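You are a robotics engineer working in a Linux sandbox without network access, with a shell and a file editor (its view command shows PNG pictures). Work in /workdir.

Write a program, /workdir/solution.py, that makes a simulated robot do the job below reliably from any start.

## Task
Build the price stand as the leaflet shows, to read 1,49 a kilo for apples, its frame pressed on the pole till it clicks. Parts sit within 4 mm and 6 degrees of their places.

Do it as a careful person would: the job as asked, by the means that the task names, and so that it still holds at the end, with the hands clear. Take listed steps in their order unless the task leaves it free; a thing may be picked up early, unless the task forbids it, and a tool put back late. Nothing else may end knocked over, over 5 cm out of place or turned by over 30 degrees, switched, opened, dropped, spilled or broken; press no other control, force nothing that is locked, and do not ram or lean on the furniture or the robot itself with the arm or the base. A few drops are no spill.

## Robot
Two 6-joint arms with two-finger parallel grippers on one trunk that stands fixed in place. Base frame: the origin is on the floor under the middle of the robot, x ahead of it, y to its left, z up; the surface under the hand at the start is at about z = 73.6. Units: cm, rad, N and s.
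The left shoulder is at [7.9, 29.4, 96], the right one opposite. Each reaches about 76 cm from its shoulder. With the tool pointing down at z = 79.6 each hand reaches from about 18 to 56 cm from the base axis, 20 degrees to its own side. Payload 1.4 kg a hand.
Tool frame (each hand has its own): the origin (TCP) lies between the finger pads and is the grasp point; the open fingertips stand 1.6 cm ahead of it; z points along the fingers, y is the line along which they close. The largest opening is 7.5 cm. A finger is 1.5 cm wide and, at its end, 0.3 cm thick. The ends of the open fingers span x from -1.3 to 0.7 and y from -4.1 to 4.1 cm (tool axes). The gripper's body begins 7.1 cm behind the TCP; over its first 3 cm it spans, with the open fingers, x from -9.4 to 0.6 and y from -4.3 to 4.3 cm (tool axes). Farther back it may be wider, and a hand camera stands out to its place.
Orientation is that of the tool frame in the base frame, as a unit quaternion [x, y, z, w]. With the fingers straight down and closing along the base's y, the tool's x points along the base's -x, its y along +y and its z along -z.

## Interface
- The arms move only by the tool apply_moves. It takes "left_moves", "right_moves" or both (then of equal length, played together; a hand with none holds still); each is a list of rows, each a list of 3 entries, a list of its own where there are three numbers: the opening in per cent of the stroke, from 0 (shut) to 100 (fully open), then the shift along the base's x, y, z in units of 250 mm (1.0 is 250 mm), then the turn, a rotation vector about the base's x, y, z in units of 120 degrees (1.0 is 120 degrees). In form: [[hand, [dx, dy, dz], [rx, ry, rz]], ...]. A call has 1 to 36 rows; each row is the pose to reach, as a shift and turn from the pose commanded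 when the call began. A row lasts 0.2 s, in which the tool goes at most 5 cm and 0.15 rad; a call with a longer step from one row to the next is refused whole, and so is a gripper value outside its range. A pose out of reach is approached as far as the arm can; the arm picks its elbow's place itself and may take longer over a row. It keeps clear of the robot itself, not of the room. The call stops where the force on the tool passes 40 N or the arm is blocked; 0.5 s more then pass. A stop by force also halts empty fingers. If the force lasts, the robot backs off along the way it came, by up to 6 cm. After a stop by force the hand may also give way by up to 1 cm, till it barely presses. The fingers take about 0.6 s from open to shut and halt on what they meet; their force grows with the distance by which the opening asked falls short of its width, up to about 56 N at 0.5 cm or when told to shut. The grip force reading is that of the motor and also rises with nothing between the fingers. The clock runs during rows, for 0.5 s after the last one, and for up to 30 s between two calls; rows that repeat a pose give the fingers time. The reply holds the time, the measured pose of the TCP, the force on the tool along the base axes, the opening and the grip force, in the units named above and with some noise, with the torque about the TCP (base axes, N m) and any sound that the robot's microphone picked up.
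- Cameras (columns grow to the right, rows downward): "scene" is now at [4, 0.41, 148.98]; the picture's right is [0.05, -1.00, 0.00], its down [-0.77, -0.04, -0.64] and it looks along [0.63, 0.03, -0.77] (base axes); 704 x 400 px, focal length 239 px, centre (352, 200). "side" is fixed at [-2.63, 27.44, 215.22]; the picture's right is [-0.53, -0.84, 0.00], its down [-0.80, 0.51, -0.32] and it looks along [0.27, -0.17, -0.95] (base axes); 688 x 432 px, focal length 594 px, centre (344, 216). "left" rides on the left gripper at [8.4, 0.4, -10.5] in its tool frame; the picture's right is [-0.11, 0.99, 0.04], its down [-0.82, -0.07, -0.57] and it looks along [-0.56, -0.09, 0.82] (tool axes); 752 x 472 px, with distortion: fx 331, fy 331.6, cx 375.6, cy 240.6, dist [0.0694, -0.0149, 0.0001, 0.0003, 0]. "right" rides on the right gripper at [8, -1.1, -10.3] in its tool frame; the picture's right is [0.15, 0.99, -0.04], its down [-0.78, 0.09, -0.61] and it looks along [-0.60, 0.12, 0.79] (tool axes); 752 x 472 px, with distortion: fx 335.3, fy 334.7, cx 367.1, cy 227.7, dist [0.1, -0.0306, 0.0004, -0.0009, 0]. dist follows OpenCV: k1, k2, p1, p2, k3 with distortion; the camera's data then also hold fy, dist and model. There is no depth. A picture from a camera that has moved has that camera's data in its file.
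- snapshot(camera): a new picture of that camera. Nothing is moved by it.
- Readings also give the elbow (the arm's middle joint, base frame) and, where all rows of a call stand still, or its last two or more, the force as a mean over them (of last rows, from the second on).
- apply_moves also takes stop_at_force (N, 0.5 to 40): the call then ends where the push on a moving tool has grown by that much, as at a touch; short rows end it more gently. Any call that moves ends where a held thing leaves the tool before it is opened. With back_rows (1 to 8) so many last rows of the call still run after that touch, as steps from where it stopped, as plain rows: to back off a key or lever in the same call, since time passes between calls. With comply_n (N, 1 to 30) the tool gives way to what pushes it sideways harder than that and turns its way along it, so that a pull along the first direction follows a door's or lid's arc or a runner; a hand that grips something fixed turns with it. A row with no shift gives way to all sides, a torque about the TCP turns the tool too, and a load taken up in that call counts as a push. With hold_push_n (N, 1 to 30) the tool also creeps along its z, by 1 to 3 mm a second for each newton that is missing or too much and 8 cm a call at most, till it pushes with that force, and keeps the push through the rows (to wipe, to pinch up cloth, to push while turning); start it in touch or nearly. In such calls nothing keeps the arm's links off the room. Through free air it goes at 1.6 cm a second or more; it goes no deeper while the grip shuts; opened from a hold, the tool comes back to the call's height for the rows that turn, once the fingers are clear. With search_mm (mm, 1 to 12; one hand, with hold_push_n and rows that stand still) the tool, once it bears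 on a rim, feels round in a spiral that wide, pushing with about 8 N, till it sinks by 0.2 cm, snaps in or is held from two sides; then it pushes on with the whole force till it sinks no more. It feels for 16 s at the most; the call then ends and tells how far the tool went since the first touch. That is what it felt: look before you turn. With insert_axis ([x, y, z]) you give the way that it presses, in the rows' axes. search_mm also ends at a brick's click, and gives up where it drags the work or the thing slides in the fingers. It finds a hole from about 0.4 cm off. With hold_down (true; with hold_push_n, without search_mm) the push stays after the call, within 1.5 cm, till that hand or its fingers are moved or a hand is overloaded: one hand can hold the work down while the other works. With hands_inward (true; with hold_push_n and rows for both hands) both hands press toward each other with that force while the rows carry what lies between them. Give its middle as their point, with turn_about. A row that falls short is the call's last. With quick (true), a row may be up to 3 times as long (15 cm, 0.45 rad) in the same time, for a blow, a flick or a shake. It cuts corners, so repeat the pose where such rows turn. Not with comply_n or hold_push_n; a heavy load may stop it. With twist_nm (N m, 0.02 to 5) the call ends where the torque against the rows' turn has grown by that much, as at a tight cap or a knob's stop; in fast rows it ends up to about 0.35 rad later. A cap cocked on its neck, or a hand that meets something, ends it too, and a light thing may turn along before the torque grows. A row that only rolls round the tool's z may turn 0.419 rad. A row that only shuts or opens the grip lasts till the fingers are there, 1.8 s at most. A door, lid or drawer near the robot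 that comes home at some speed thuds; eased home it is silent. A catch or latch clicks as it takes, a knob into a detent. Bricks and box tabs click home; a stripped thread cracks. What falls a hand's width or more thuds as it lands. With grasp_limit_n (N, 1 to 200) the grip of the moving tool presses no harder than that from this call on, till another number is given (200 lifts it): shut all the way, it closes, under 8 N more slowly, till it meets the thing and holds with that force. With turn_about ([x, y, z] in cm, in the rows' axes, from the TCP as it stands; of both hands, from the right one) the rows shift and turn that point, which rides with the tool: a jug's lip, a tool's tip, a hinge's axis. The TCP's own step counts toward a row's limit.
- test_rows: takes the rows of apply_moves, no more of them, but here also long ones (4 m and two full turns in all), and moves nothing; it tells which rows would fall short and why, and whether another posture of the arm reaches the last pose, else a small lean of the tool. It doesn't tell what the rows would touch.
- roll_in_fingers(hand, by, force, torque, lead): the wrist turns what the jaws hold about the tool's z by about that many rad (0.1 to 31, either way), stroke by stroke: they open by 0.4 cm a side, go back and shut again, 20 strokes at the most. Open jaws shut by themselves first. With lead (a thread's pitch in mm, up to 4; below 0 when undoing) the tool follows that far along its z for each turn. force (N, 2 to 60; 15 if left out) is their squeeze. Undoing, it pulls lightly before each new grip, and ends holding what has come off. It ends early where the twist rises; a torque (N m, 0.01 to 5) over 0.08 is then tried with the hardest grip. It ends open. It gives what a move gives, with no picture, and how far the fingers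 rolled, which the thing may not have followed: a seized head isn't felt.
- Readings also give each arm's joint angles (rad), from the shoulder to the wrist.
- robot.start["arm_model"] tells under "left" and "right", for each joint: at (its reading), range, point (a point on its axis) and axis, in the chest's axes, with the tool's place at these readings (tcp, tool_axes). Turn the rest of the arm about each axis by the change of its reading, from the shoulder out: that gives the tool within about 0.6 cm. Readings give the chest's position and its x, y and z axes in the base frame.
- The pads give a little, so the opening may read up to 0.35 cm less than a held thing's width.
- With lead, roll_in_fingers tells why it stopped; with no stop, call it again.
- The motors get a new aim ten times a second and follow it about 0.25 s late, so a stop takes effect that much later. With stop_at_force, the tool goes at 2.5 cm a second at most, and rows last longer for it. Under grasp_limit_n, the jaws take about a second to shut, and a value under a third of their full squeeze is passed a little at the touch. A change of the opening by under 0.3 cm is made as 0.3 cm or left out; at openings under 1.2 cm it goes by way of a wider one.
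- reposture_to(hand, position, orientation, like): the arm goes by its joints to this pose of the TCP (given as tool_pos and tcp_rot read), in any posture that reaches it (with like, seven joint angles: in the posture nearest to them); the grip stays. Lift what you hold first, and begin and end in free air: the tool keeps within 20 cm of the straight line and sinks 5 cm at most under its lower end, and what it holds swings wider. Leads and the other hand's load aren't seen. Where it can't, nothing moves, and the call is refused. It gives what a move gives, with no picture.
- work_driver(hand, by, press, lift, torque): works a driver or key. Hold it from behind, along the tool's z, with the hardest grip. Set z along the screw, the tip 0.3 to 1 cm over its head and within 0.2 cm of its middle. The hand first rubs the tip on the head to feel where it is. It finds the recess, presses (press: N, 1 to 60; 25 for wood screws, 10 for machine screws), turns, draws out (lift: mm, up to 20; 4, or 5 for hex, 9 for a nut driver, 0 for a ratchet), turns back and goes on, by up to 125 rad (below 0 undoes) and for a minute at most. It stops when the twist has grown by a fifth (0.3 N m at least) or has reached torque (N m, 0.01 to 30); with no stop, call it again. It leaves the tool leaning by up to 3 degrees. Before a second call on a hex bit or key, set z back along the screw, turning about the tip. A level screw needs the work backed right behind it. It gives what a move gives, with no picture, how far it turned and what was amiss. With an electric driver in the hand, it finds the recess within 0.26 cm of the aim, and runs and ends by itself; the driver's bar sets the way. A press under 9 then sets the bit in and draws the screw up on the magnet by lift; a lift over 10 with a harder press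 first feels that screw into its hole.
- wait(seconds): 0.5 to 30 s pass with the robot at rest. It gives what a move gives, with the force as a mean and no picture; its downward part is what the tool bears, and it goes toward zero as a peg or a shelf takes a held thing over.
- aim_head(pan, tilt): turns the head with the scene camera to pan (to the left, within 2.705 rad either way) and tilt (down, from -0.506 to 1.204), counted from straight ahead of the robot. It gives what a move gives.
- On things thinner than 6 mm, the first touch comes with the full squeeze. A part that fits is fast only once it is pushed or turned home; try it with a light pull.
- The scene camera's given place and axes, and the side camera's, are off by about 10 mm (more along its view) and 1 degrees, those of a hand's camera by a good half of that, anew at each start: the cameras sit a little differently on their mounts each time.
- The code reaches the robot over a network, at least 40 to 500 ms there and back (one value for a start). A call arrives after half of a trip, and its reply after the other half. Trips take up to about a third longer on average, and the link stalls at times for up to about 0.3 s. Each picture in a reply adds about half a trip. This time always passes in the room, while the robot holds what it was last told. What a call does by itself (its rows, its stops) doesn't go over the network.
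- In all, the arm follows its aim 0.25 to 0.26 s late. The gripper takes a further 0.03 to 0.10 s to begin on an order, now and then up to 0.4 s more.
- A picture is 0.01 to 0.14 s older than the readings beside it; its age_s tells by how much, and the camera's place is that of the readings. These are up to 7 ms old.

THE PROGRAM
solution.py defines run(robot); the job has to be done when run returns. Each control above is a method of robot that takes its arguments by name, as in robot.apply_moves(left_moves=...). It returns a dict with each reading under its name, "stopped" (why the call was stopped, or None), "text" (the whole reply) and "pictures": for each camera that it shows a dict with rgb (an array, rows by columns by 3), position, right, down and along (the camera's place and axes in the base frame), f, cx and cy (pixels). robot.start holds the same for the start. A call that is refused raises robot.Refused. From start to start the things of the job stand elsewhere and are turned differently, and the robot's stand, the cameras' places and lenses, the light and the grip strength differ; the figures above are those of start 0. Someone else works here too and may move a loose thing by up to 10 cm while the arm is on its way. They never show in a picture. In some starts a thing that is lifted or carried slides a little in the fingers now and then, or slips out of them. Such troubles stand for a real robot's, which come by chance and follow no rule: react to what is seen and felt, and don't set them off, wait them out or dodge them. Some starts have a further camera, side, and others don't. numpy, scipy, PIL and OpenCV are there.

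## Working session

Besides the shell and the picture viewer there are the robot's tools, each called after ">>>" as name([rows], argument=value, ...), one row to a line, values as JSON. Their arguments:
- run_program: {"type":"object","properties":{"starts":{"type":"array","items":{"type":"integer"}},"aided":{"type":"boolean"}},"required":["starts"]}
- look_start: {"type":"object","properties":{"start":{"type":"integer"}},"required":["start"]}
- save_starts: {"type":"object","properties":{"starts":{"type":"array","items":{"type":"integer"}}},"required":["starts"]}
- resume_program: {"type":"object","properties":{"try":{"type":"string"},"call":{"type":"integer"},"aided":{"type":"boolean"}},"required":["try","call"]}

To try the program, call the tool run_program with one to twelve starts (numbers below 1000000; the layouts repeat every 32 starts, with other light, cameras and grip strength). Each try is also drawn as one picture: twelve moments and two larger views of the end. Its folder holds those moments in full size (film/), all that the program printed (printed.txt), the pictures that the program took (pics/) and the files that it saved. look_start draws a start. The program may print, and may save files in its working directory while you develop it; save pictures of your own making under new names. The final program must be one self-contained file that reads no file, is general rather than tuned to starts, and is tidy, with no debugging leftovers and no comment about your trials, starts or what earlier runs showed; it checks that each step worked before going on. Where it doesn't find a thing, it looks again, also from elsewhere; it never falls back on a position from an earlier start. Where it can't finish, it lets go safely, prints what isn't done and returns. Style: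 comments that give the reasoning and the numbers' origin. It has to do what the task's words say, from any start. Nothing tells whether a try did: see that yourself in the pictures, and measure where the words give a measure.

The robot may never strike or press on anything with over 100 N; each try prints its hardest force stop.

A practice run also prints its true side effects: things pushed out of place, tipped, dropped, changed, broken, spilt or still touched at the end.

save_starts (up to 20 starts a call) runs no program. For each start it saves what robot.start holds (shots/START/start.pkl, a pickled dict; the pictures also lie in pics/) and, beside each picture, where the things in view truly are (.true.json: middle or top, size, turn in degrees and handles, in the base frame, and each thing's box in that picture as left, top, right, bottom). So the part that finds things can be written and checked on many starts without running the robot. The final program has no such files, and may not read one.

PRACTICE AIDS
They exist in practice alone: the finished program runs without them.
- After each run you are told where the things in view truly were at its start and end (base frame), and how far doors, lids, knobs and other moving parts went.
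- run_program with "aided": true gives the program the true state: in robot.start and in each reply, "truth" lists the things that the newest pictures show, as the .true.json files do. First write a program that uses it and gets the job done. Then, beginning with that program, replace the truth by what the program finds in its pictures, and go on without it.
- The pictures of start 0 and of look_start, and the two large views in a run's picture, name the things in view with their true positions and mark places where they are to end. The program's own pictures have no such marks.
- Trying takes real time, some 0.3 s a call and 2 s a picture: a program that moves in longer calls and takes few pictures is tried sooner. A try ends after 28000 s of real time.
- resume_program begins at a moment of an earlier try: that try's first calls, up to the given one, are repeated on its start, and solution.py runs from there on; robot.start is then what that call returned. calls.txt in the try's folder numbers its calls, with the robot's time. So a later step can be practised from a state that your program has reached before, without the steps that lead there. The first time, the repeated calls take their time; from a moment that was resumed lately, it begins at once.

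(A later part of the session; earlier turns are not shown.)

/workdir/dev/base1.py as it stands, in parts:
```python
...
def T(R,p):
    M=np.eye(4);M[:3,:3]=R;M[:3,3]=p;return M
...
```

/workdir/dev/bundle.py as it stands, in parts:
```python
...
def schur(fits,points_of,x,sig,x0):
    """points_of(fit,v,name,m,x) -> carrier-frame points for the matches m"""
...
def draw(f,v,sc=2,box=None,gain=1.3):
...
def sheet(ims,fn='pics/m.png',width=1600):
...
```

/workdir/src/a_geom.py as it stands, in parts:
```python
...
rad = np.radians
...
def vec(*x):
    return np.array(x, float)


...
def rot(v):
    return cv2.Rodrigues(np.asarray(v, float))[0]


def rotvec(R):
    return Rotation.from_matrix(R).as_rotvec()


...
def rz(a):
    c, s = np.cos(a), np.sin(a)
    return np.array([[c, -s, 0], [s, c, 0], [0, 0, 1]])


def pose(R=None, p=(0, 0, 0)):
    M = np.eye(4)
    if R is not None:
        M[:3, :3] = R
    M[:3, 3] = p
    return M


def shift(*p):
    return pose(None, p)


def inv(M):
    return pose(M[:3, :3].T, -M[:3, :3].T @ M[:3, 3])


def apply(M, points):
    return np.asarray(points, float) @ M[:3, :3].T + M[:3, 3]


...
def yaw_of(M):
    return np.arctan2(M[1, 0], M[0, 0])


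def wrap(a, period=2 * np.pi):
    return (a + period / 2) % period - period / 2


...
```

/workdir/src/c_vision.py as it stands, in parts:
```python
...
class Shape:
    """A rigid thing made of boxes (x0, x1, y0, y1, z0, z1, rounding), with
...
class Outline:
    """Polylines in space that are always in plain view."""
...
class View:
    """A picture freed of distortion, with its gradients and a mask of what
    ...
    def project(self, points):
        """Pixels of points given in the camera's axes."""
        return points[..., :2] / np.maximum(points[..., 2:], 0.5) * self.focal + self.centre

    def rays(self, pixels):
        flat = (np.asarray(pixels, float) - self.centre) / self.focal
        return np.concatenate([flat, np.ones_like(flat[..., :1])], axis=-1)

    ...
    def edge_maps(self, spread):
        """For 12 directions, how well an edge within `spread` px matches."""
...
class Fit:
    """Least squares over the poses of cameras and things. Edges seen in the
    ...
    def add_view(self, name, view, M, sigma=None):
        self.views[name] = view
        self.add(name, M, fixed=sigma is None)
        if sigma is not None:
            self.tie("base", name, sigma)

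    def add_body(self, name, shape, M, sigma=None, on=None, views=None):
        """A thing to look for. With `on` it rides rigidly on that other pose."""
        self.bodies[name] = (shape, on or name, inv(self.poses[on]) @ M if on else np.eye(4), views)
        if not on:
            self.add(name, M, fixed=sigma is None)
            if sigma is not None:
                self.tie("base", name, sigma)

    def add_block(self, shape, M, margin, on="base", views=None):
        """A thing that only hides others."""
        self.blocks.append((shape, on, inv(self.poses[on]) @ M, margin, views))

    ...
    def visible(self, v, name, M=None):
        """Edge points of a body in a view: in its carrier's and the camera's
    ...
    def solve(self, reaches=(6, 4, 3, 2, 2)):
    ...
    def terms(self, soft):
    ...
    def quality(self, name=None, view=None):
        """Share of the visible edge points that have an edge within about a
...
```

View /workdir/pics/m.png

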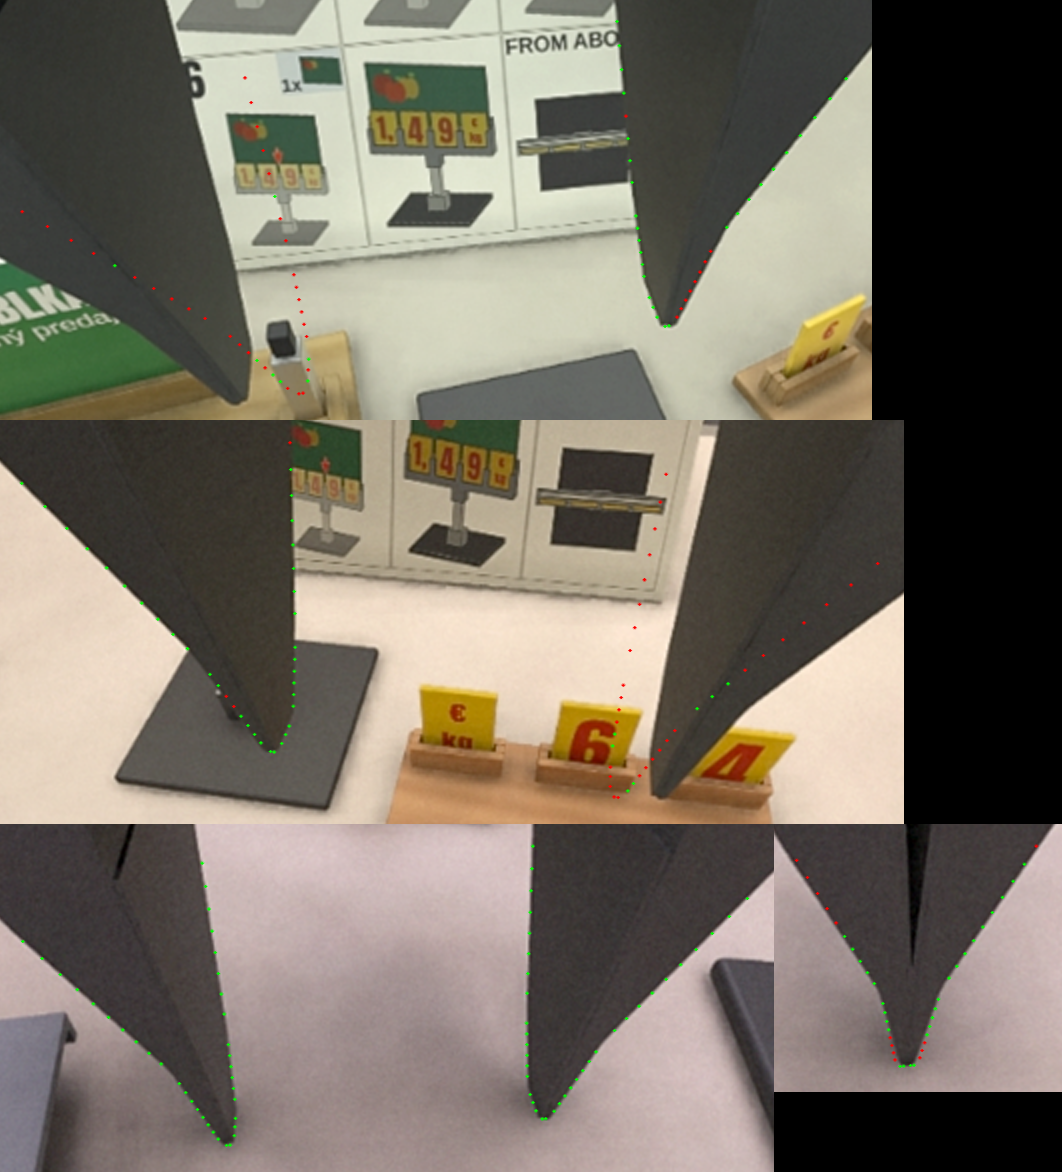

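```bash
cd /workdir; python3 - <<'E'
import json,glob,numpy as np
S={}
for s in range(32):
    for f in glob.glob(f'shots/{s}/pics/*.true.json'):
        for t in json.load(open(f))['things']: S.setdefault(t['name'],{})[s]=t
sc={s:np.mean([S[n][s]['size'][0]/v for n,v in(('parts board',27),('apple card',18),('price stand foot',13)) if s in S[n]]) for s in range(32)}
print({s:round(float(v),4) for s,v in sc.items()})
json.dump(sc,open('dev/scales.json','w'))
for n in S: print(n,np.round(np.mean([np.array(t['size'])/sc[s] for s,t in S[n].items()],0),3),np.round(np.median([(np.array(t['foot_top_z'])-S['price stand foot'][s]['foot_top_z'][0])/sc[s] for s,t in S[n].items()],0),2))
for n in('square pole','apple card'):
    o=[]
    for s,t in S[n].items():
        b=S['parts board'][s];a=np.radians(b['yaw']);M=np.array([[np.cos(a),np.sin(a)],[-np.sin(a),np.cos(a)]])
        o.append(np.r_[M@(np.array(t['centre'][:2])-b['centre'][:2])/sc[s],(t['yaw']-b['yaw']+45)%90-45].round(1).tolist())
    print(n,o)
print([(s,t['centre'][:2],t['yaw']) for s,t in S['leaflet'].items()])
E
cat >> src/c_vision.py <<'E'
def search(fit, v, names, tries, reach, spread=5, best=4):
    """Coarse search for the camera's true pose. Each try (a shift and turn of
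    the camera) is slid across the picture; the slide then becomes a turn."""
    view, start = fit.views[v], fit.poses[v]
    maps, hits = view.edge_maps(spread), []
    grid = np.arange(-reach, reach + 1, max(spread // 2, 1))
    for change in tries:
        fit.poses[v] = start @ change
        seen = [fit.visible(v, n) for n in names]
        pixels, normals, weight = (np.concatenate([s[k] for s in seen]) for k in (2, 3, 4))
        if len(pixels) < 8:
            continue
        every = len(pixels) // 200 + 1
        pixels, normals, weight = pixels[::every], normals[::every], weight[::every]
        k = np.round(np.arctan2(normals[:, 1], normals[:, 0]) * 12 / np.pi).astype(int) % 12
        # A turn of the camera moves the picture's rim farther than its middle.
        gain = 1 + view.rays(pixels)[:, :2] ** 2
        x = np.clip(pixels[:, :1] + gain[:, :1] * grid + 0.5, 0, view.width - 1).astype(int)
        y = np.clip(pixels[:, 1:] + gain[:, 1:] * grid + 0.5, 0, view.height - 1).astype(int)
        score = np.tensordot(weight / weight.sum(), maps[k[:, None, None], y[:, :, None], x[:, None, :]], 1)
        score -= 0.05 * (grid[:, None] ** 2 + grid ** 2) / reach ** 2
        peaks = np.argwhere(score >= cv2.dilate(score, np.ones((5, 5))))
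        for i, j in sorted(peaks, key=lambda p: -score[p[0], p[1]])[:2]:
            turn = rot([grid[i] / view.focal[1], -grid[j] / view.focal[0], 0])
            hits.append((score[i, j], fit.poses[v] @ pose(turn)))
    fit.poses[v] = start
    return [M for _, M in sorted(hits, key=lambda h: -h[0])[:best]]


def best_of(fit, starts, reaches=(6, 4, 3, 2), names=(None,)):
    """Solves the fit from several sets of first guesses and keeps the best."""
    origin, results = dict(fit.poses), []
    for guess in starts or [{}]:
        fit.poses = {**origin, **guess}
        fit.solve(reaches)
        strain = sum(r @ r for (r, _), _ in zip(fit.terms(1), fit.ties))
        results.append((np.mean([fit.quality(n)[0] for n in names]) - 0.003 * strain, dict(fit.poses)))
    fit.poses = max(results, key=lambda r: r[0])[1]
    return fit.solve((2, 2))


E
cat > dev/geo.py <<'E'
exec(open('src/a_geom.py').read());exec(open('src/c_vision.py').read());exec(open('dev/bundle.py').read())
import pickle,glob,json
SC={int(k):v for k,v in json.load(open('dev/scales.json')).items()}
def tool(h,r): return pose(Rotation.from_quat(r[h+'_tcp_rot']).as_matrix(),r[h+'_tool_pos'])
def ring(o,i,z0,z1,r): return [[-o,-i,-o,o,z0,z1,r],[i,o,-o,o,z0,z1,r],[-i,i,-o,-i,z0,z1,r],[-i,i,i,o,z0,z1,r]]
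def fingers(w):
    V=np.array([[.92,1.99,-5.08],[.76,.62,-1.4],[.55,.26,1.53],[.55,0,1.53],[-.53,0,1.57],[-1.8,0,.15],[-4.14,0,-3.5]])+[0,w/2,0]
    return Outline([V,V*[1,-1,1]])
def calib(st,h):
    v=View(st['pictures'][h]);C=inv(tool(h,st))@v.camera
    f=Fit();f.add_view('c',v,C,[.4,.4,.7,.01,.01,.01]);f.add_body('f',fingers(st[h+'_width']),np.eye(4))
    best_of(f,[{'c':shift(a,b,c)@C} for c in(-1.2,0,1.2) for a,b in((0,0),(.5,0),(-.5,0),(0,.5),(0,-.5))],(16,8,4,2))
    return f.poses['c'],f.quality()[0]
def mask(v,C,w):
    F=np.array([[.6,-.05,1.6],[.6,.3,1.6],[-.55,-.05,1.6],[-.55,.3,1.6],[-1.8,-.05,.15],[.76,.62,-1.4],[-6,-.05,-6.3]])+[0,w/2,0]
    G=np.array([[.76,.62,-1.4],[.9,2.2,-5.1],[.8,2.4,-6.8],[.8,-.05,-6.8],[-6,-.05,-6.3],[-1.8,-.05,.15]])+[0,w/2,0]
    B=np.array([[x,y,z] for x in(.6,-6) for y in(-3.9,3.9) for z in(-6,-8)])
    m=np.zeros_like(v.free)
    for P in(F[:-1],F[:-1]*[1,-1,1],G,G*[1,-1,1],B):
        cv2.fillConvexPoly(m,cv2.convexHull(np.round(v.project(apply(inv(C),P))).astype(np.int32)),1)
    v.free&=1-cv2.dilate(m,np.ones((7,7),np.uint8))
def load(run):
    L=pickle.load(open(glob.glob(f'runs/{run}_*')[0]+'/log.pkl','rb'));st=L[0][1]
    C={h:calib(st,h)[0] for h in('left','right')};out=[];last=st
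    for l in L[1:]:
        if l[0]=='go': last=l[1]
        else:
            h=list(l[1]['pictures'])[0]
            if h in C: out.append(dict(h=h,pic=l[1]['pictures'][h],r=last,truth={t['name']:t for t in l[1].get('truth',[])},C=C[h]))
    return out
def view(o):
    v=View(o['pic'],tool(o['h'],o['r'])@o['C']);mask(v,o['C'],o['r'][o['h']+'_width']);return v
TRIES=[pose(rz(a),[0,0,z]) for a in(-.08,-.04,0,.04,.08) for z in(-1,0,1)]
def boxpts(boxes,s,sh,f,v,name,m,x0boxes):
    b=np.array(boxes,float)*s;b0=np.array(x0boxes,float)*s;k=sh.box[m['index']];u=sh.u[m['index']]
    p=lambda b:b[k,0:6:2]+u*(b[k,1:6:2]-b[k,0:6:2])
    off=m['points']-p(b0)
    return p(b)+off*(b[k,6]/np.maximum(b0[k,6],1e-6))[:,None]
def foot(x): return [[-6.5,6.5,-6.5,6.5,0,x[0],x[1]]]+ring(x[2],x[3],x[0],x[4],.03)
E
cat > dev/geo_foot.py <<'E'
exec(open('dev/geo.py').read())
x0=vec(.8,.2,1.2,.75,3.2);x=x0.copy()
sets=[('009',0,(42.3,10,73.6),-28,2),('004',0,(42.3,10,73.6),-28,1),('007',7,(56.3,-3.2,73.35),160,2),('008',7,(56.3,-3.2,73.35),160,1)]
fits=[]
for run,s,p,y,ev in sets:
    for o in load(run)[::ev]:
        v=view(o);f=Fit();f.add_view('c',v,v.camera,[1,1,1,.08,.08,.08]);f.add_body('b',Shape(foot(x),SC[s]),pose(rz(rad(y)),p));f.s=SC[s];f.o=o;f.run=run
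        if len(f.visible('c','b')[0])<70: continue
        best_of(f,[{'c':M} for M in search(f,'c',['b'],TRIES,50)]);v.maps={}
        if f.quality()[0]>.4: fits.append(f)
        e=tool(o['h'],o['r']);t=f.poses['c']@inv(o['C'])
        print(run,o['h'],np.round(f.quality(),2),np.round(t[:3,3]-e[:3,3],2),np.round(np.degrees(rotvec(e[:3,:3].T@t[:3,:3])),1))
for it in range(4):
    x,sd=schur(fits,lambda f,v,n,m,y:boxpts(foot(y),f.s,f.bodies[n][0],f,v,n,m,foot(x)),x,np.full(5,.2),x0)
    for f in fits: f.bodies['b']=(Shape(foot(x),f.s),)+f.bodies['b'][1:];f.solve((3,2))
    print(np.round(x,3),np.round(sd,3),np.mean([f.quality()[0] for f in fits]))
sheet([draw(f,'c',3,True) for f in fits[::len(fits)//5]])
E
time python3 dev/geo_foot.py | awk 'NR%2==0 || NR>32'
```

```text
{0: 0.9619, 1: 0.9931, 2: 1.0069, 3: 0.99, 4: 0.9481, 5: 0.9969, 6: 1.0588, 7: 0.945, 8: 0.9237, 9: 0.9931, 10: 1.0381, 11: 0.9675, 12: 1.0213, 13: 1.0237, 14: 1.0256, 15: 0.9706, 16: 1.0831, 17: 1.0069, 18: 1.0381, 19: 0.9237, 20: 1.0606, 21: 1.0156, 22: 1.0775, 23: 0.9706, 24: 0.9943, 25: 0.9538, 26: 0.945, 27: 0.9481, 28: 0.9325, 29: 1.0125, 30: 1.0381, 31: 1.0412}
price stand foot [13.  13.   3.2] [0.   3.21]
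square pole [1.401 1.401 8.6  ] [1.   9.61]
figure one tile [4.003 0.402 5.796] [0.99 6.82]
figure four tile [4.003 0.402 5.796] [0.99 6.82]
figure nine tile [4.003 0.402 5.796] [0.99 6.82]
kilo tile [4.003 0.402 5.796] [0.99 6.82]
apple card [18.003  0.402 12.5  ] [ 0.99 13.5 ]
price frame [18.896  2.2    7.4  ] [0.   3.41]
parts board [26.995 12.001  3.394] [0.   3.41]
leaflet [41.799 19.208 26.373] [ 0.   25.89]
figure seven tile [4.003 0.402 5.796] [0.99 6.82]
tile rack [20.993 12.001  2.802] [0.   2.79]
figure six tile [4.003 0.402 5.797] [0.99 6.82]
square pole [[11.3, 0.0, -3.0], [11.3, 0.0, 9.0], [11.3, 0.0, -5.0], [11.3, 0.0, 0.0], [8.9, -0.7, 6.0], [11.3, -0.1, 0.0], [8.9, -0.7, -6.0], [11.3, -0.0, -8.0], [11.2, -0.1, -6.0], [11.3, -0.0, 3.0], [11.3, 0.0, -6.0], [11.3, -0.1, 8.0], [11.3, 0.0, 7.0], [11.3, -0.0, -9.0], [11.3, -0.1, -6.0], [11.3, 0.1, 8.0], [11.3, 0.0, -5.0], [11.3, 0.1, 7.0], [11.4, 0.1, -5.0], [8.2, 0.7, -3.0], [8.9, -0.8, 4.0], [11.3, 0.1, 6.0], [11.3, -0.1, 5.0], [11.4, -0.1, 6.0], [11.3, -0.0, 0.0], [11.3, -0.1, -2.0], [8.6, 0.2, -8.0], [11.3, 0.0, 1.0], [11.3, -0.0, 0.0], [11.4, 0.1, 8.0], [11.3, -0.0, 7.0], [11.3, 0.0, -7.0]]
apple card [[-3.0, 4.4, 0.0], [-3.0, 4.5, 0.0], [-3.1, 3.9, 0.0], [-3.0, 4.4, 0.0], [-3.0, 4.4, 0.0], [-2.9, 4.5, 0.0], [-3.0, 4.5, 0.0], [-3.0, 4.4, 0.0], [-3.1, 4.5, 0.0], [-3.0, 4.4, 0.0], [-3.0, 4.5, 0.0], [-2.9, 4.5, 0.0], [-3.0, 4.5, 0.0], [-3.0, 4.5, 0.0], [-3.0, 3.9, 0.0], [-3.0, 4.5, 0.0], [-3.0, 4.5, 0.0], [-3.1, 4.5, 0.0], [-3.0, 4.5, 0.0], [-4.0, 2.0, -9.0], [-3.0, 4.5, 0.0], [-3.0, 4.5, 0.0], [-3.0, 4.5, 0.0], [-2.0, 3.5, 0.0], [-2.9, 4.5, 0.0], [-3.0, 4.5, 0.0], [-2.9, 4.5, 0.0], [-3.0, 4.6, 0.0], [-3.0, 4.5, 0.0], [-3.0, 4.5, 0.0], [-3.0, 4.5, 0.0], [-3.0, 4.4, 0.0]]
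[(0, [66.5, 15.3], -84.0), (8, [70.7, 6.9], -90.0), (9, [68.4, -5.6], -91.0), (10, [78.6, 21.4], -85.0), (13, [77.0, -7.4], -87.0), (14, [64.6, 17.9], -91.0), (16, [72.7, 0.6], -92.0), (18, [65.7, 16.6], -79.0), (22, [68.0, 10.3], -86.0), (23, [72.5, 21.5], -81.0), (26, [65.9, -16.0], -92.0)]
009 left [ 0.79 94.3 ] [-0.51 -0.49 -0.01] [ 0.2 -3.  -2.6]
009 left [ 0.75 88.8 ] [-0.35 -0.21  0.07] [ 1.  -2.9 -2.8]
009 left [ 0.72 99.3 ] [-0.57 -0.51 -0.06] [ 0.3 -3.1 -2.6]
009 left [ 0.73 89.8 ] [-0.49 -0.47 -0.08] [ 0.5 -3.1 -2.5]
009 left [  0.69 100.3 ] [-0.55 -0.45 -0.02] [ 0.5 -2.9 -2.4]
009 left [ 0.68 99.3 ] [-0.5  -0.48  0.05] [ 0.6 -3.  -2.4]
009 left [ 0.69 97.3 ] [-0.55 -0.45 -0.08] [ 0.5 -3.  -2.6]
009 left [  0.7 103.3] [-0.58 -0.47  0.12] [ 0.5 -2.9 -2.4]
009 left [  0.7 100.3] [-0.45 -0.55 -0.01] [ 0.6 -3.3 -2.6]
009 left [  0.69 100.3 ] [-0.57 -0.49  0.02] [ 0.5 -3.  -2.4]
009 left [  0.69 103.3 ] [-0.5  -0.52  0.13] [ 0.6 -3.1 -2.4]
009 left [ 0.69 98.3 ] [-0.44 -0.46  0.08] [ 0.4 -3.1 -2.3]
009 left [  0.69 102.3 ] [-0.5  -0.54  0.06] [ 0.6 -3.1 -2.5]
009 left [  0.7 101.3] [-0.46 -0.49  0.05] [ 0.3 -3.1 -2.5]
009 left [ 0.72 99.8 ] [-0.48 -0.47  0.04] [ 0.1 -3.1 -2.6]
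009 left [  0.68 101.3 ] [-0.44 -0.47  0.06] [ 0.6 -3.  -2.5]
009 left [  0.68 101.3 ] [-0.44 -0.48  0.06] [ 0.6 -3.  -2.6]
004 left [  0.71 105.3 ] [-0.2  -0.45  0.16] [ 2.  -2.6 -2.9]
004 left [  0.71 105.3 ] [-0.21 -0.06 -0.12] [ 1.4 -2.9 -2.7]
004 left [ 0.92 33.7 ] [-0.15  0.92  0.78] [ 0.3 -2.  -2.3]
004 right [ 0.77 77.2 ] [ 0.06  0.07 -0.41] [-1.9 -1.7 -2.2]
007 left [  0.69 106.8 ] [-0.18  0.48 -0.26] [-0.3 -2.6 -0. ]
007 right [ 0.63 82.5 ] [-0.49 -0.03 -0.38] [-0.3  0.2 -0. ]
007 right [ 0.67 94.5 ] [-0.64 -0.4  -0.  ] [-0.9 -0.1 -0.2]
007 right [ 0.67 59.8 ] [-0.62 -0.25  0.18] [-0.4 -0.4 -0.1]
007 left [ 0.68 89.9 ] [-0.17 -0.07 -0.48] [-0.7 -0.5 -0.8]
007 right [ 0.65 78.6 ] [-0.69 -0.15 -0.23] [-0.5  1.  -0.3]
007 right [ 0.73 89.3 ] [-0.39 -0.16 -0.31] [-0.4  0.  -0.1]
008 left [ 0.67 99.  ] [ 0.26  0.85 -0.01] [-0.2  1.8 -0.2]
008 left [ 0.66 99.  ] [ 0.26  0.85 -0.02] [-0.2  1.7 -0.2]
008 left [ 0.62 82.9 ] [ 0.46  0.92 -0.14] [-0.   1.2 -0.1]
008 left [ 0.65 59.3 ] [ 0.28  0.7  -0.09] [-0.4  2.4 -0.4]
008 left [  0.7 105.3] [ 0.02  0.76 -0.11] [0.3 2.2 0. ]
008 left [ 0.65 89.9 ] [ 0.07  0.57 -0.61] [1.4 0.3 0. ]
008 right [ 0.63 74.5 ] [-0.5  -0.22 -0.18] [-0.3  0.1 -0.9]
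008 right [  0.74 102.5 ] [-0.76 -0.21 -0.16] [-0.7 -0.2 -0.8]
008 right [  0.77 106.8 ] [-0.67 -0.22  0.06] [-0.8 -0.2 -0.5]
008 right [ 0.77 97.8 ] [-0.52 -0.05  0.14] [-0.8 -0.2 -0.1]
008 right [ 0.66 78.7 ] [-0.5  -0.02 -0.12] [-0.1 -0.5 -0.2]
008 right [  0.7 101.5] [-0.45 -0.43  0.05] [-0.8 -0.8 -0.3]
008 right [  0.74 106.8 ] [-0.3  -0.3   0.07] [-0.9 -0.7  0. ]
008 right [ 0.65 75.  ] [-0.22 -0.37  0.04] [-0.6 -1.4  0. ]
008 left [  0.68 106.8 ] [ 0.12  0.7  -0.3 ] [1.1 0.5 0.7]
[0.834 0.376 1.245 0.737 3.207] [0.024 0.032 0.006 0.004 0.015] 0.8218536586968763
[0.828 0.404 1.277 0.733 3.197] [0.021 0.028 0.003 0.004 0.013] 0.8867685349177269
[0.814 0.379 1.293 0.732 3.185] [0.023 0.028 0.003 0.004 0.014] 0.9013924110020144
[0.81  0.369 1.297 0.731 3.181] [0.023 0.028 0.002 0.004 0.014] 0.9022434202029612
real	0m15.650s
user	0m14.734s
sys	0m1.000s
```

View /workdir/pics/m.png

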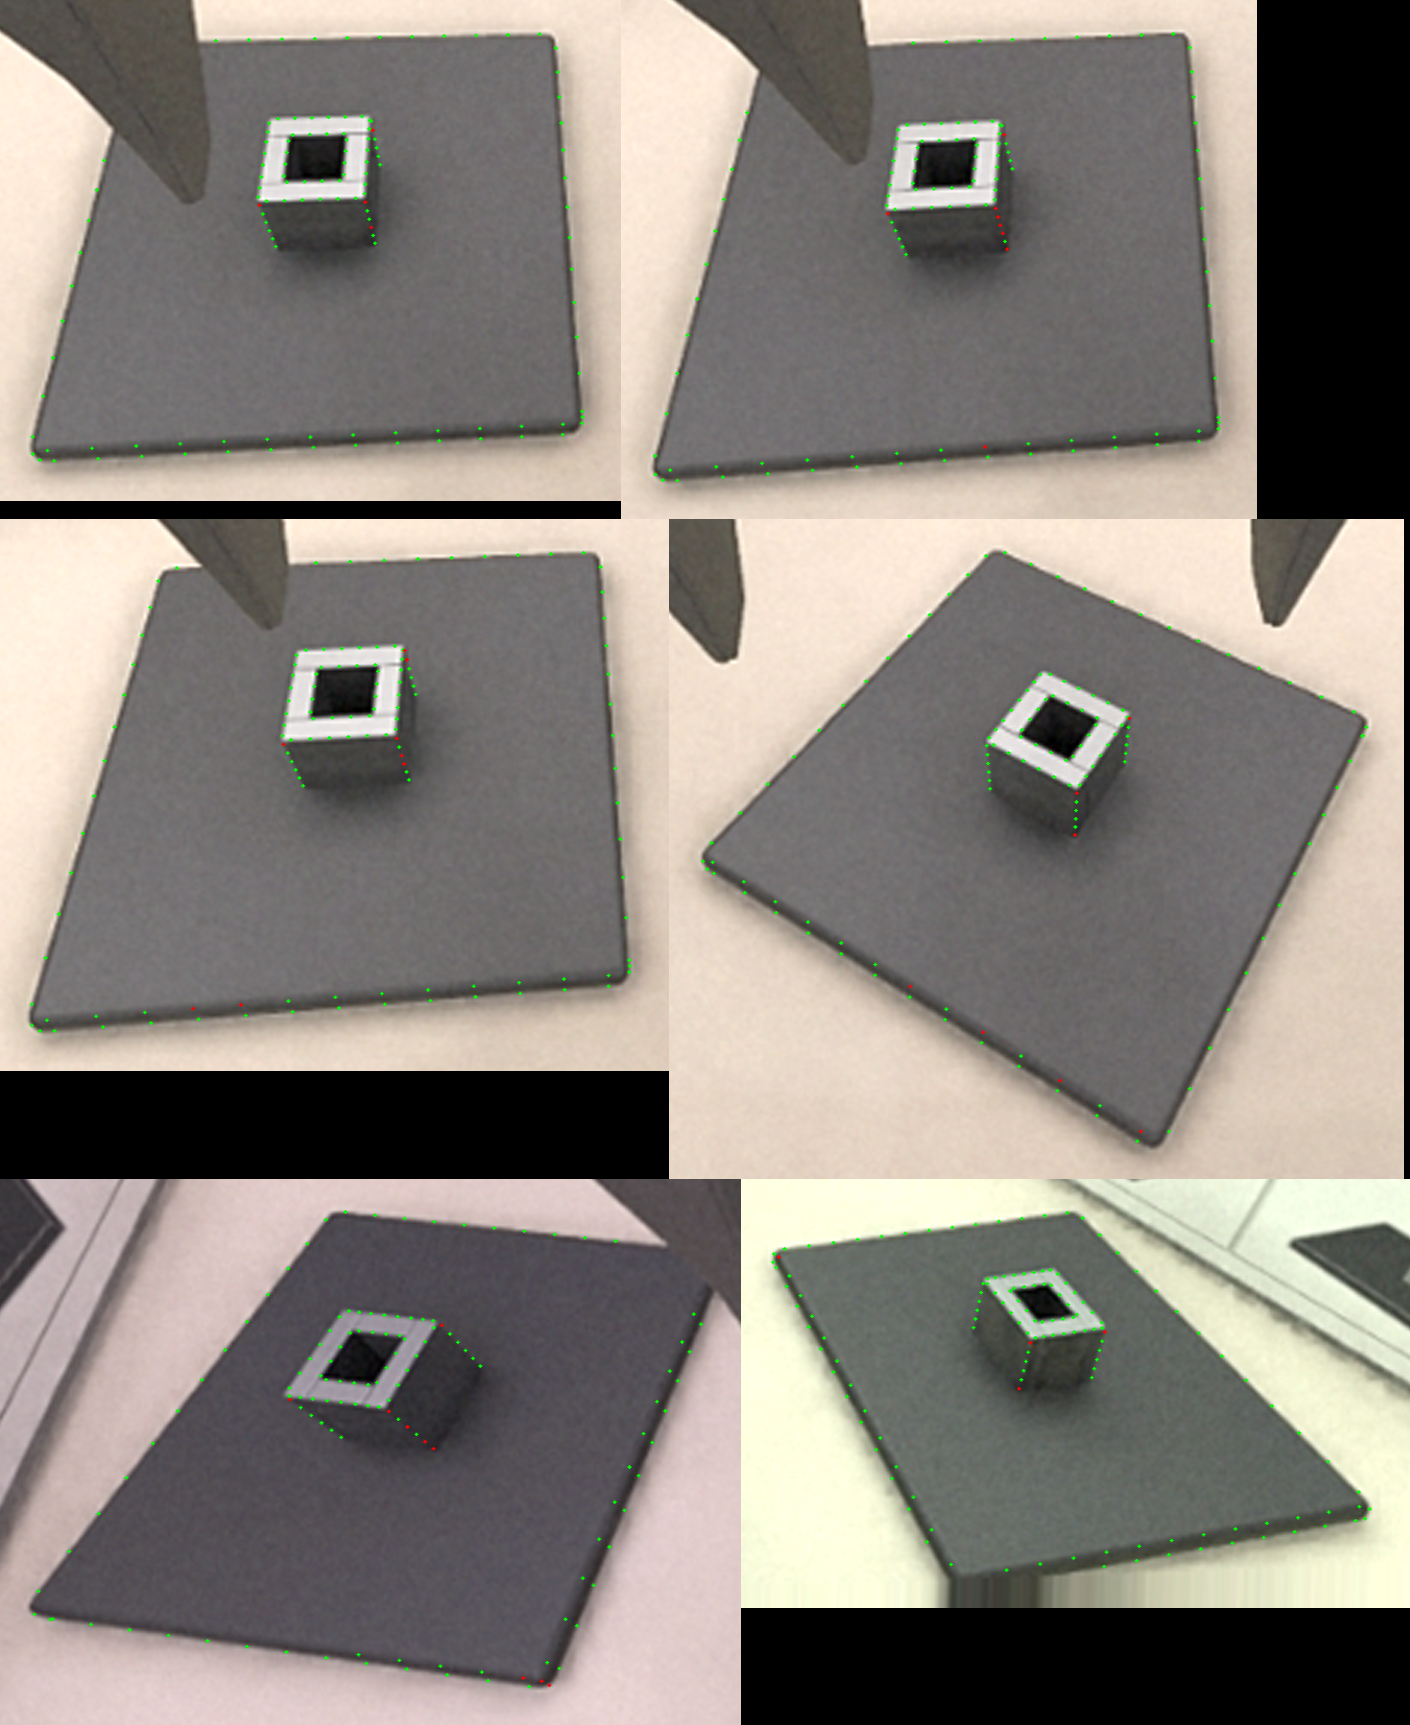

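```bash
cd /workdir; cat > dev/geo_frame.py <<'E'
exec(open('dev/geo.py').read())
N='z1 z2 yb1 yb0 ym1 ym0 yl1 yl0 zm zd z3 pitch dw lw ew el sx sy0 sy1 hole fy0 fy1 r H L'.split()
x0=vec(2.0,2.6,.9,.6,.1,-.25,-.8,-1.1,6.6,5.8,3.1,4.62,.2,.5,.4,.7,1.0,-1.1,1.0,.5,-1.1,1.1,.04,7.4,9.45)
def frame(x):
    z1,z2,yb1,yb0,ym1,ym0,yl1,yl0,zm,zd,z3,pitch,dw,lw,ew,el,sx,sy0,sy1,hole,fy0,fy1,r,H,L=x
    B=[[-L,L,yl0,fy1,z1,z2],[-L,L,yb0,yb1,z2,H],[-L,L,ym0,ym1,z2,zm],[-L,L,yl0,yl1,z2,z3]]
    for s in(-1,1):
        a,b=sorted([s*L,s*(L-ew)]);B+=[[a,b,ym1,yb0,z2,H],[a,b,yl1,ym0,z2,zd]]
        a,b=sorted([s*L,s*(L-el)]);B+=[[a,b,yl0,yl1,z3,zd]]
    for c in(-pitch,0,pitch): B+=[[c-dw,c+dw,yl1,ym0,z2,zd],[c-lw,c+lw,yl0,yl1,z3,zd]]
    m=(sy0+sy1)/2
    B+=[[-sx,-hole,sy0,sy1,0,z1],[hole,sx,sy0,sy1,0,z1],[-hole,hole,sy0,m-hole,0,z1],[-hole,hole,m+hole,sy1,0,z1]]
    return [b+[r] for b in B]
if __name__=='__main__':
  x=x0.copy();s=SC[7];fits=[];sh=Shape(frame(x),s)
  O=load('008');O7=load('007')
  y=rad(82);lying=pose(rz(y)@rx(np.pi/2),[39.4,-4.4,74.4])@shift(0,0,-3.7*s)
  y=rad(88);lying7=pose(rz(y)@rx(np.pi/2),[30.4,-3.8,74.4])@shift(0,0,-3.7*s)
  inh=None
  for run,o in [('8',o) for o in O]+[('7',o) for o in O7[1:]]:
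    v=view(o);f=Fit();f.add_view('c',v,v.camera,[1,1,1,.08,.08,.08]);f.s=s
    held=run=='8' and o['r']['left_width']<6 and o['r']['left_tool_pos'][2]>80
    if held:
        if inh is None: inh=inv(tool('left',g['r']))@lying
        M=tool('left',o['r'])@inh;t=o['truth'].get('price frame')
        if not t: continue
        M[:3,3]+=t['centre']-apply(M,[0,0,3.7*s])
        M=shift(*t['centre'])@pose(rz(wrap(rad(t['yaw'])-yaw_of(M),np.pi)))@shift(*-np.array(t['centre']))@M
    else: M=lying if run=='8' else lying7;g=o if run=='8' else g
    f.add_body('b',sh,M)
    if held and o['h']=='right': f.add_block(Shape([[-9,.8,2.5,4.3,-8,-2,0],[-3,.7,2.5,3.2,-2,1.6,0]]),tool('left',o['r']),.2)
    if len(f.visible('c','b')[0])<70: continue
    tr=TRIES
    if held:
        c=apply(inv(v.camera)@M,[0,0,3.7]);tr=[shift(*c)@pose(rot([a,b,0]))@shift(*-c)@t for t in TRIES for a in(-.08,0,.08) for b in (0,)]
    best_of(f,[{'c':M} for M in search(f,'c',['b'],tr,50,best=8)]);v.maps={};f.held=held
    print(run,o['h'],held,np.round(f.quality(),2),end='; ')
    if f.quality()[0]>.33: fits.append(f)
  for it in range(10):
    x,sd=schur(fits,lambda f,v,n,m,y:boxpts(frame(y),f.s,f.bodies[n][0],f,v,n,m,frame(x)),x,np.r_[np.full(len(x)-2,.2),.01,.002],x0)
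    sh=Shape(frame(x),s)
    for f in fits: f.bodies['b']=(sh,)+f.bodies['b'][1:];f.solve((4,3,2) if it<6 else (2,2))
  print();print(' '.join(f'{n}={a:.3f}({b:.3f})' for n,a,b in zip(N,x,sd)),np.round([f.quality()[0] for f in fits],2))
  H=[f for f in fits if f.held];sheet([draw(f,'c',3,True,2) for f in H[1:12:2]+[f for f in fits if not f.held][-9::4]],width=1900)
E
time python3 dev/geo_frame.py
```

```text
8 left False [ 0.66 98.5 ]; 8 left False [ 0.65 98.5 ]; 8 left False [ 0.65 86.  ]; 8 left False [ 0.65 73.5 ]; 8 right True [  0.63 181.  ]; 8 right True [  0.62 213.  ]; 8 right True [  0.71 159.  ]; 8 right True [  0.6 197.5]; 8 right True [  0.57 224.5 ]; 8 right True [  0.59 198.  ]; 8 right True [  0.63 160.  ]; 8 right True [  0.59 181.5 ]; 8 right True [  0.53 212.  ]; 8 right True [  0.55 199.5 ]; 8 right True [  0.65 189.  ]; 8 right True [  0.59 189.5 ]; 8 right True [  0.58 181.5 ]; 8 right True [  0.67 168.5 ]; 8 right True [  0.65 145.5 ]; 8 right True [  0.62 153.5 ]; 8 right True [  0.56 206.  ]; 8 right True [  0.63 166.5 ]; 7 left False [ 0.72 45.5 ]; 7 left False [ 0.7 51.5]; 7 right False [  0.66 117.  ]; 7 right False [  0.72 117.  ]; 7 right False [  0.71 130.  ]; 7 right False [ 0.61 97.  ]; 7 right False [ 0.61 79.5 ]; 7 right False [ 0.58 80.5 ]; 7 right False [ 0.6 67.5]; 7 right False [  0.69 122.  ]; 7 right False [  0.74 117.  ]; 7 right False [  0.72 133.  ]; 7 right False [  0.62 108.5 ]; 7 right False [ 0.63 80.5 ]; 7 right False [ 0.58 84.5 ]; 7 right False [ 0.57 65.5 ]; 
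z1=2.009(0.006) z2=2.733(0.010) yb1=0.975(0.063) yb0=0.683(0.064) ym1=0.199(0.064) ym0=-0.222(0.065) yl1=-0.748(0.063) yl0=-1.033(0.063) zm=6.639(0.013) zd=5.820(0.009) z3=3.297(0.010) pitch=4.603(0.005) dw=0.242(0.010) lw=0.549(0.004) ew=0.399(0.013) el=0.792(0.009) sx=1.091(0.006) sy0=-1.063(0.063) sy1=1.136(0.064) hole=0.534(0.015) fy0=-1.100(0.200) fy1=1.124(0.063) r=0.036(0.015) H=7.400(0.007) L=9.450(0.002) [0.77 0.76 0.83 0.82 0.77 0.73 0.75 0.73 0.74 0.79 0.76 0.74 0.69 0.76
 0.8  0.72 0.75 0.82 0.7  0.68 0.74 0.8  0.75 0.78 0.8  0.84 0.84 0.77
 0.82 0.8  0.77 0.81 0.85 0.82 0.77 0.83 0.79 0.76]
real	0m13.688s
user	0m14.939s
sys	0m0.675s
```

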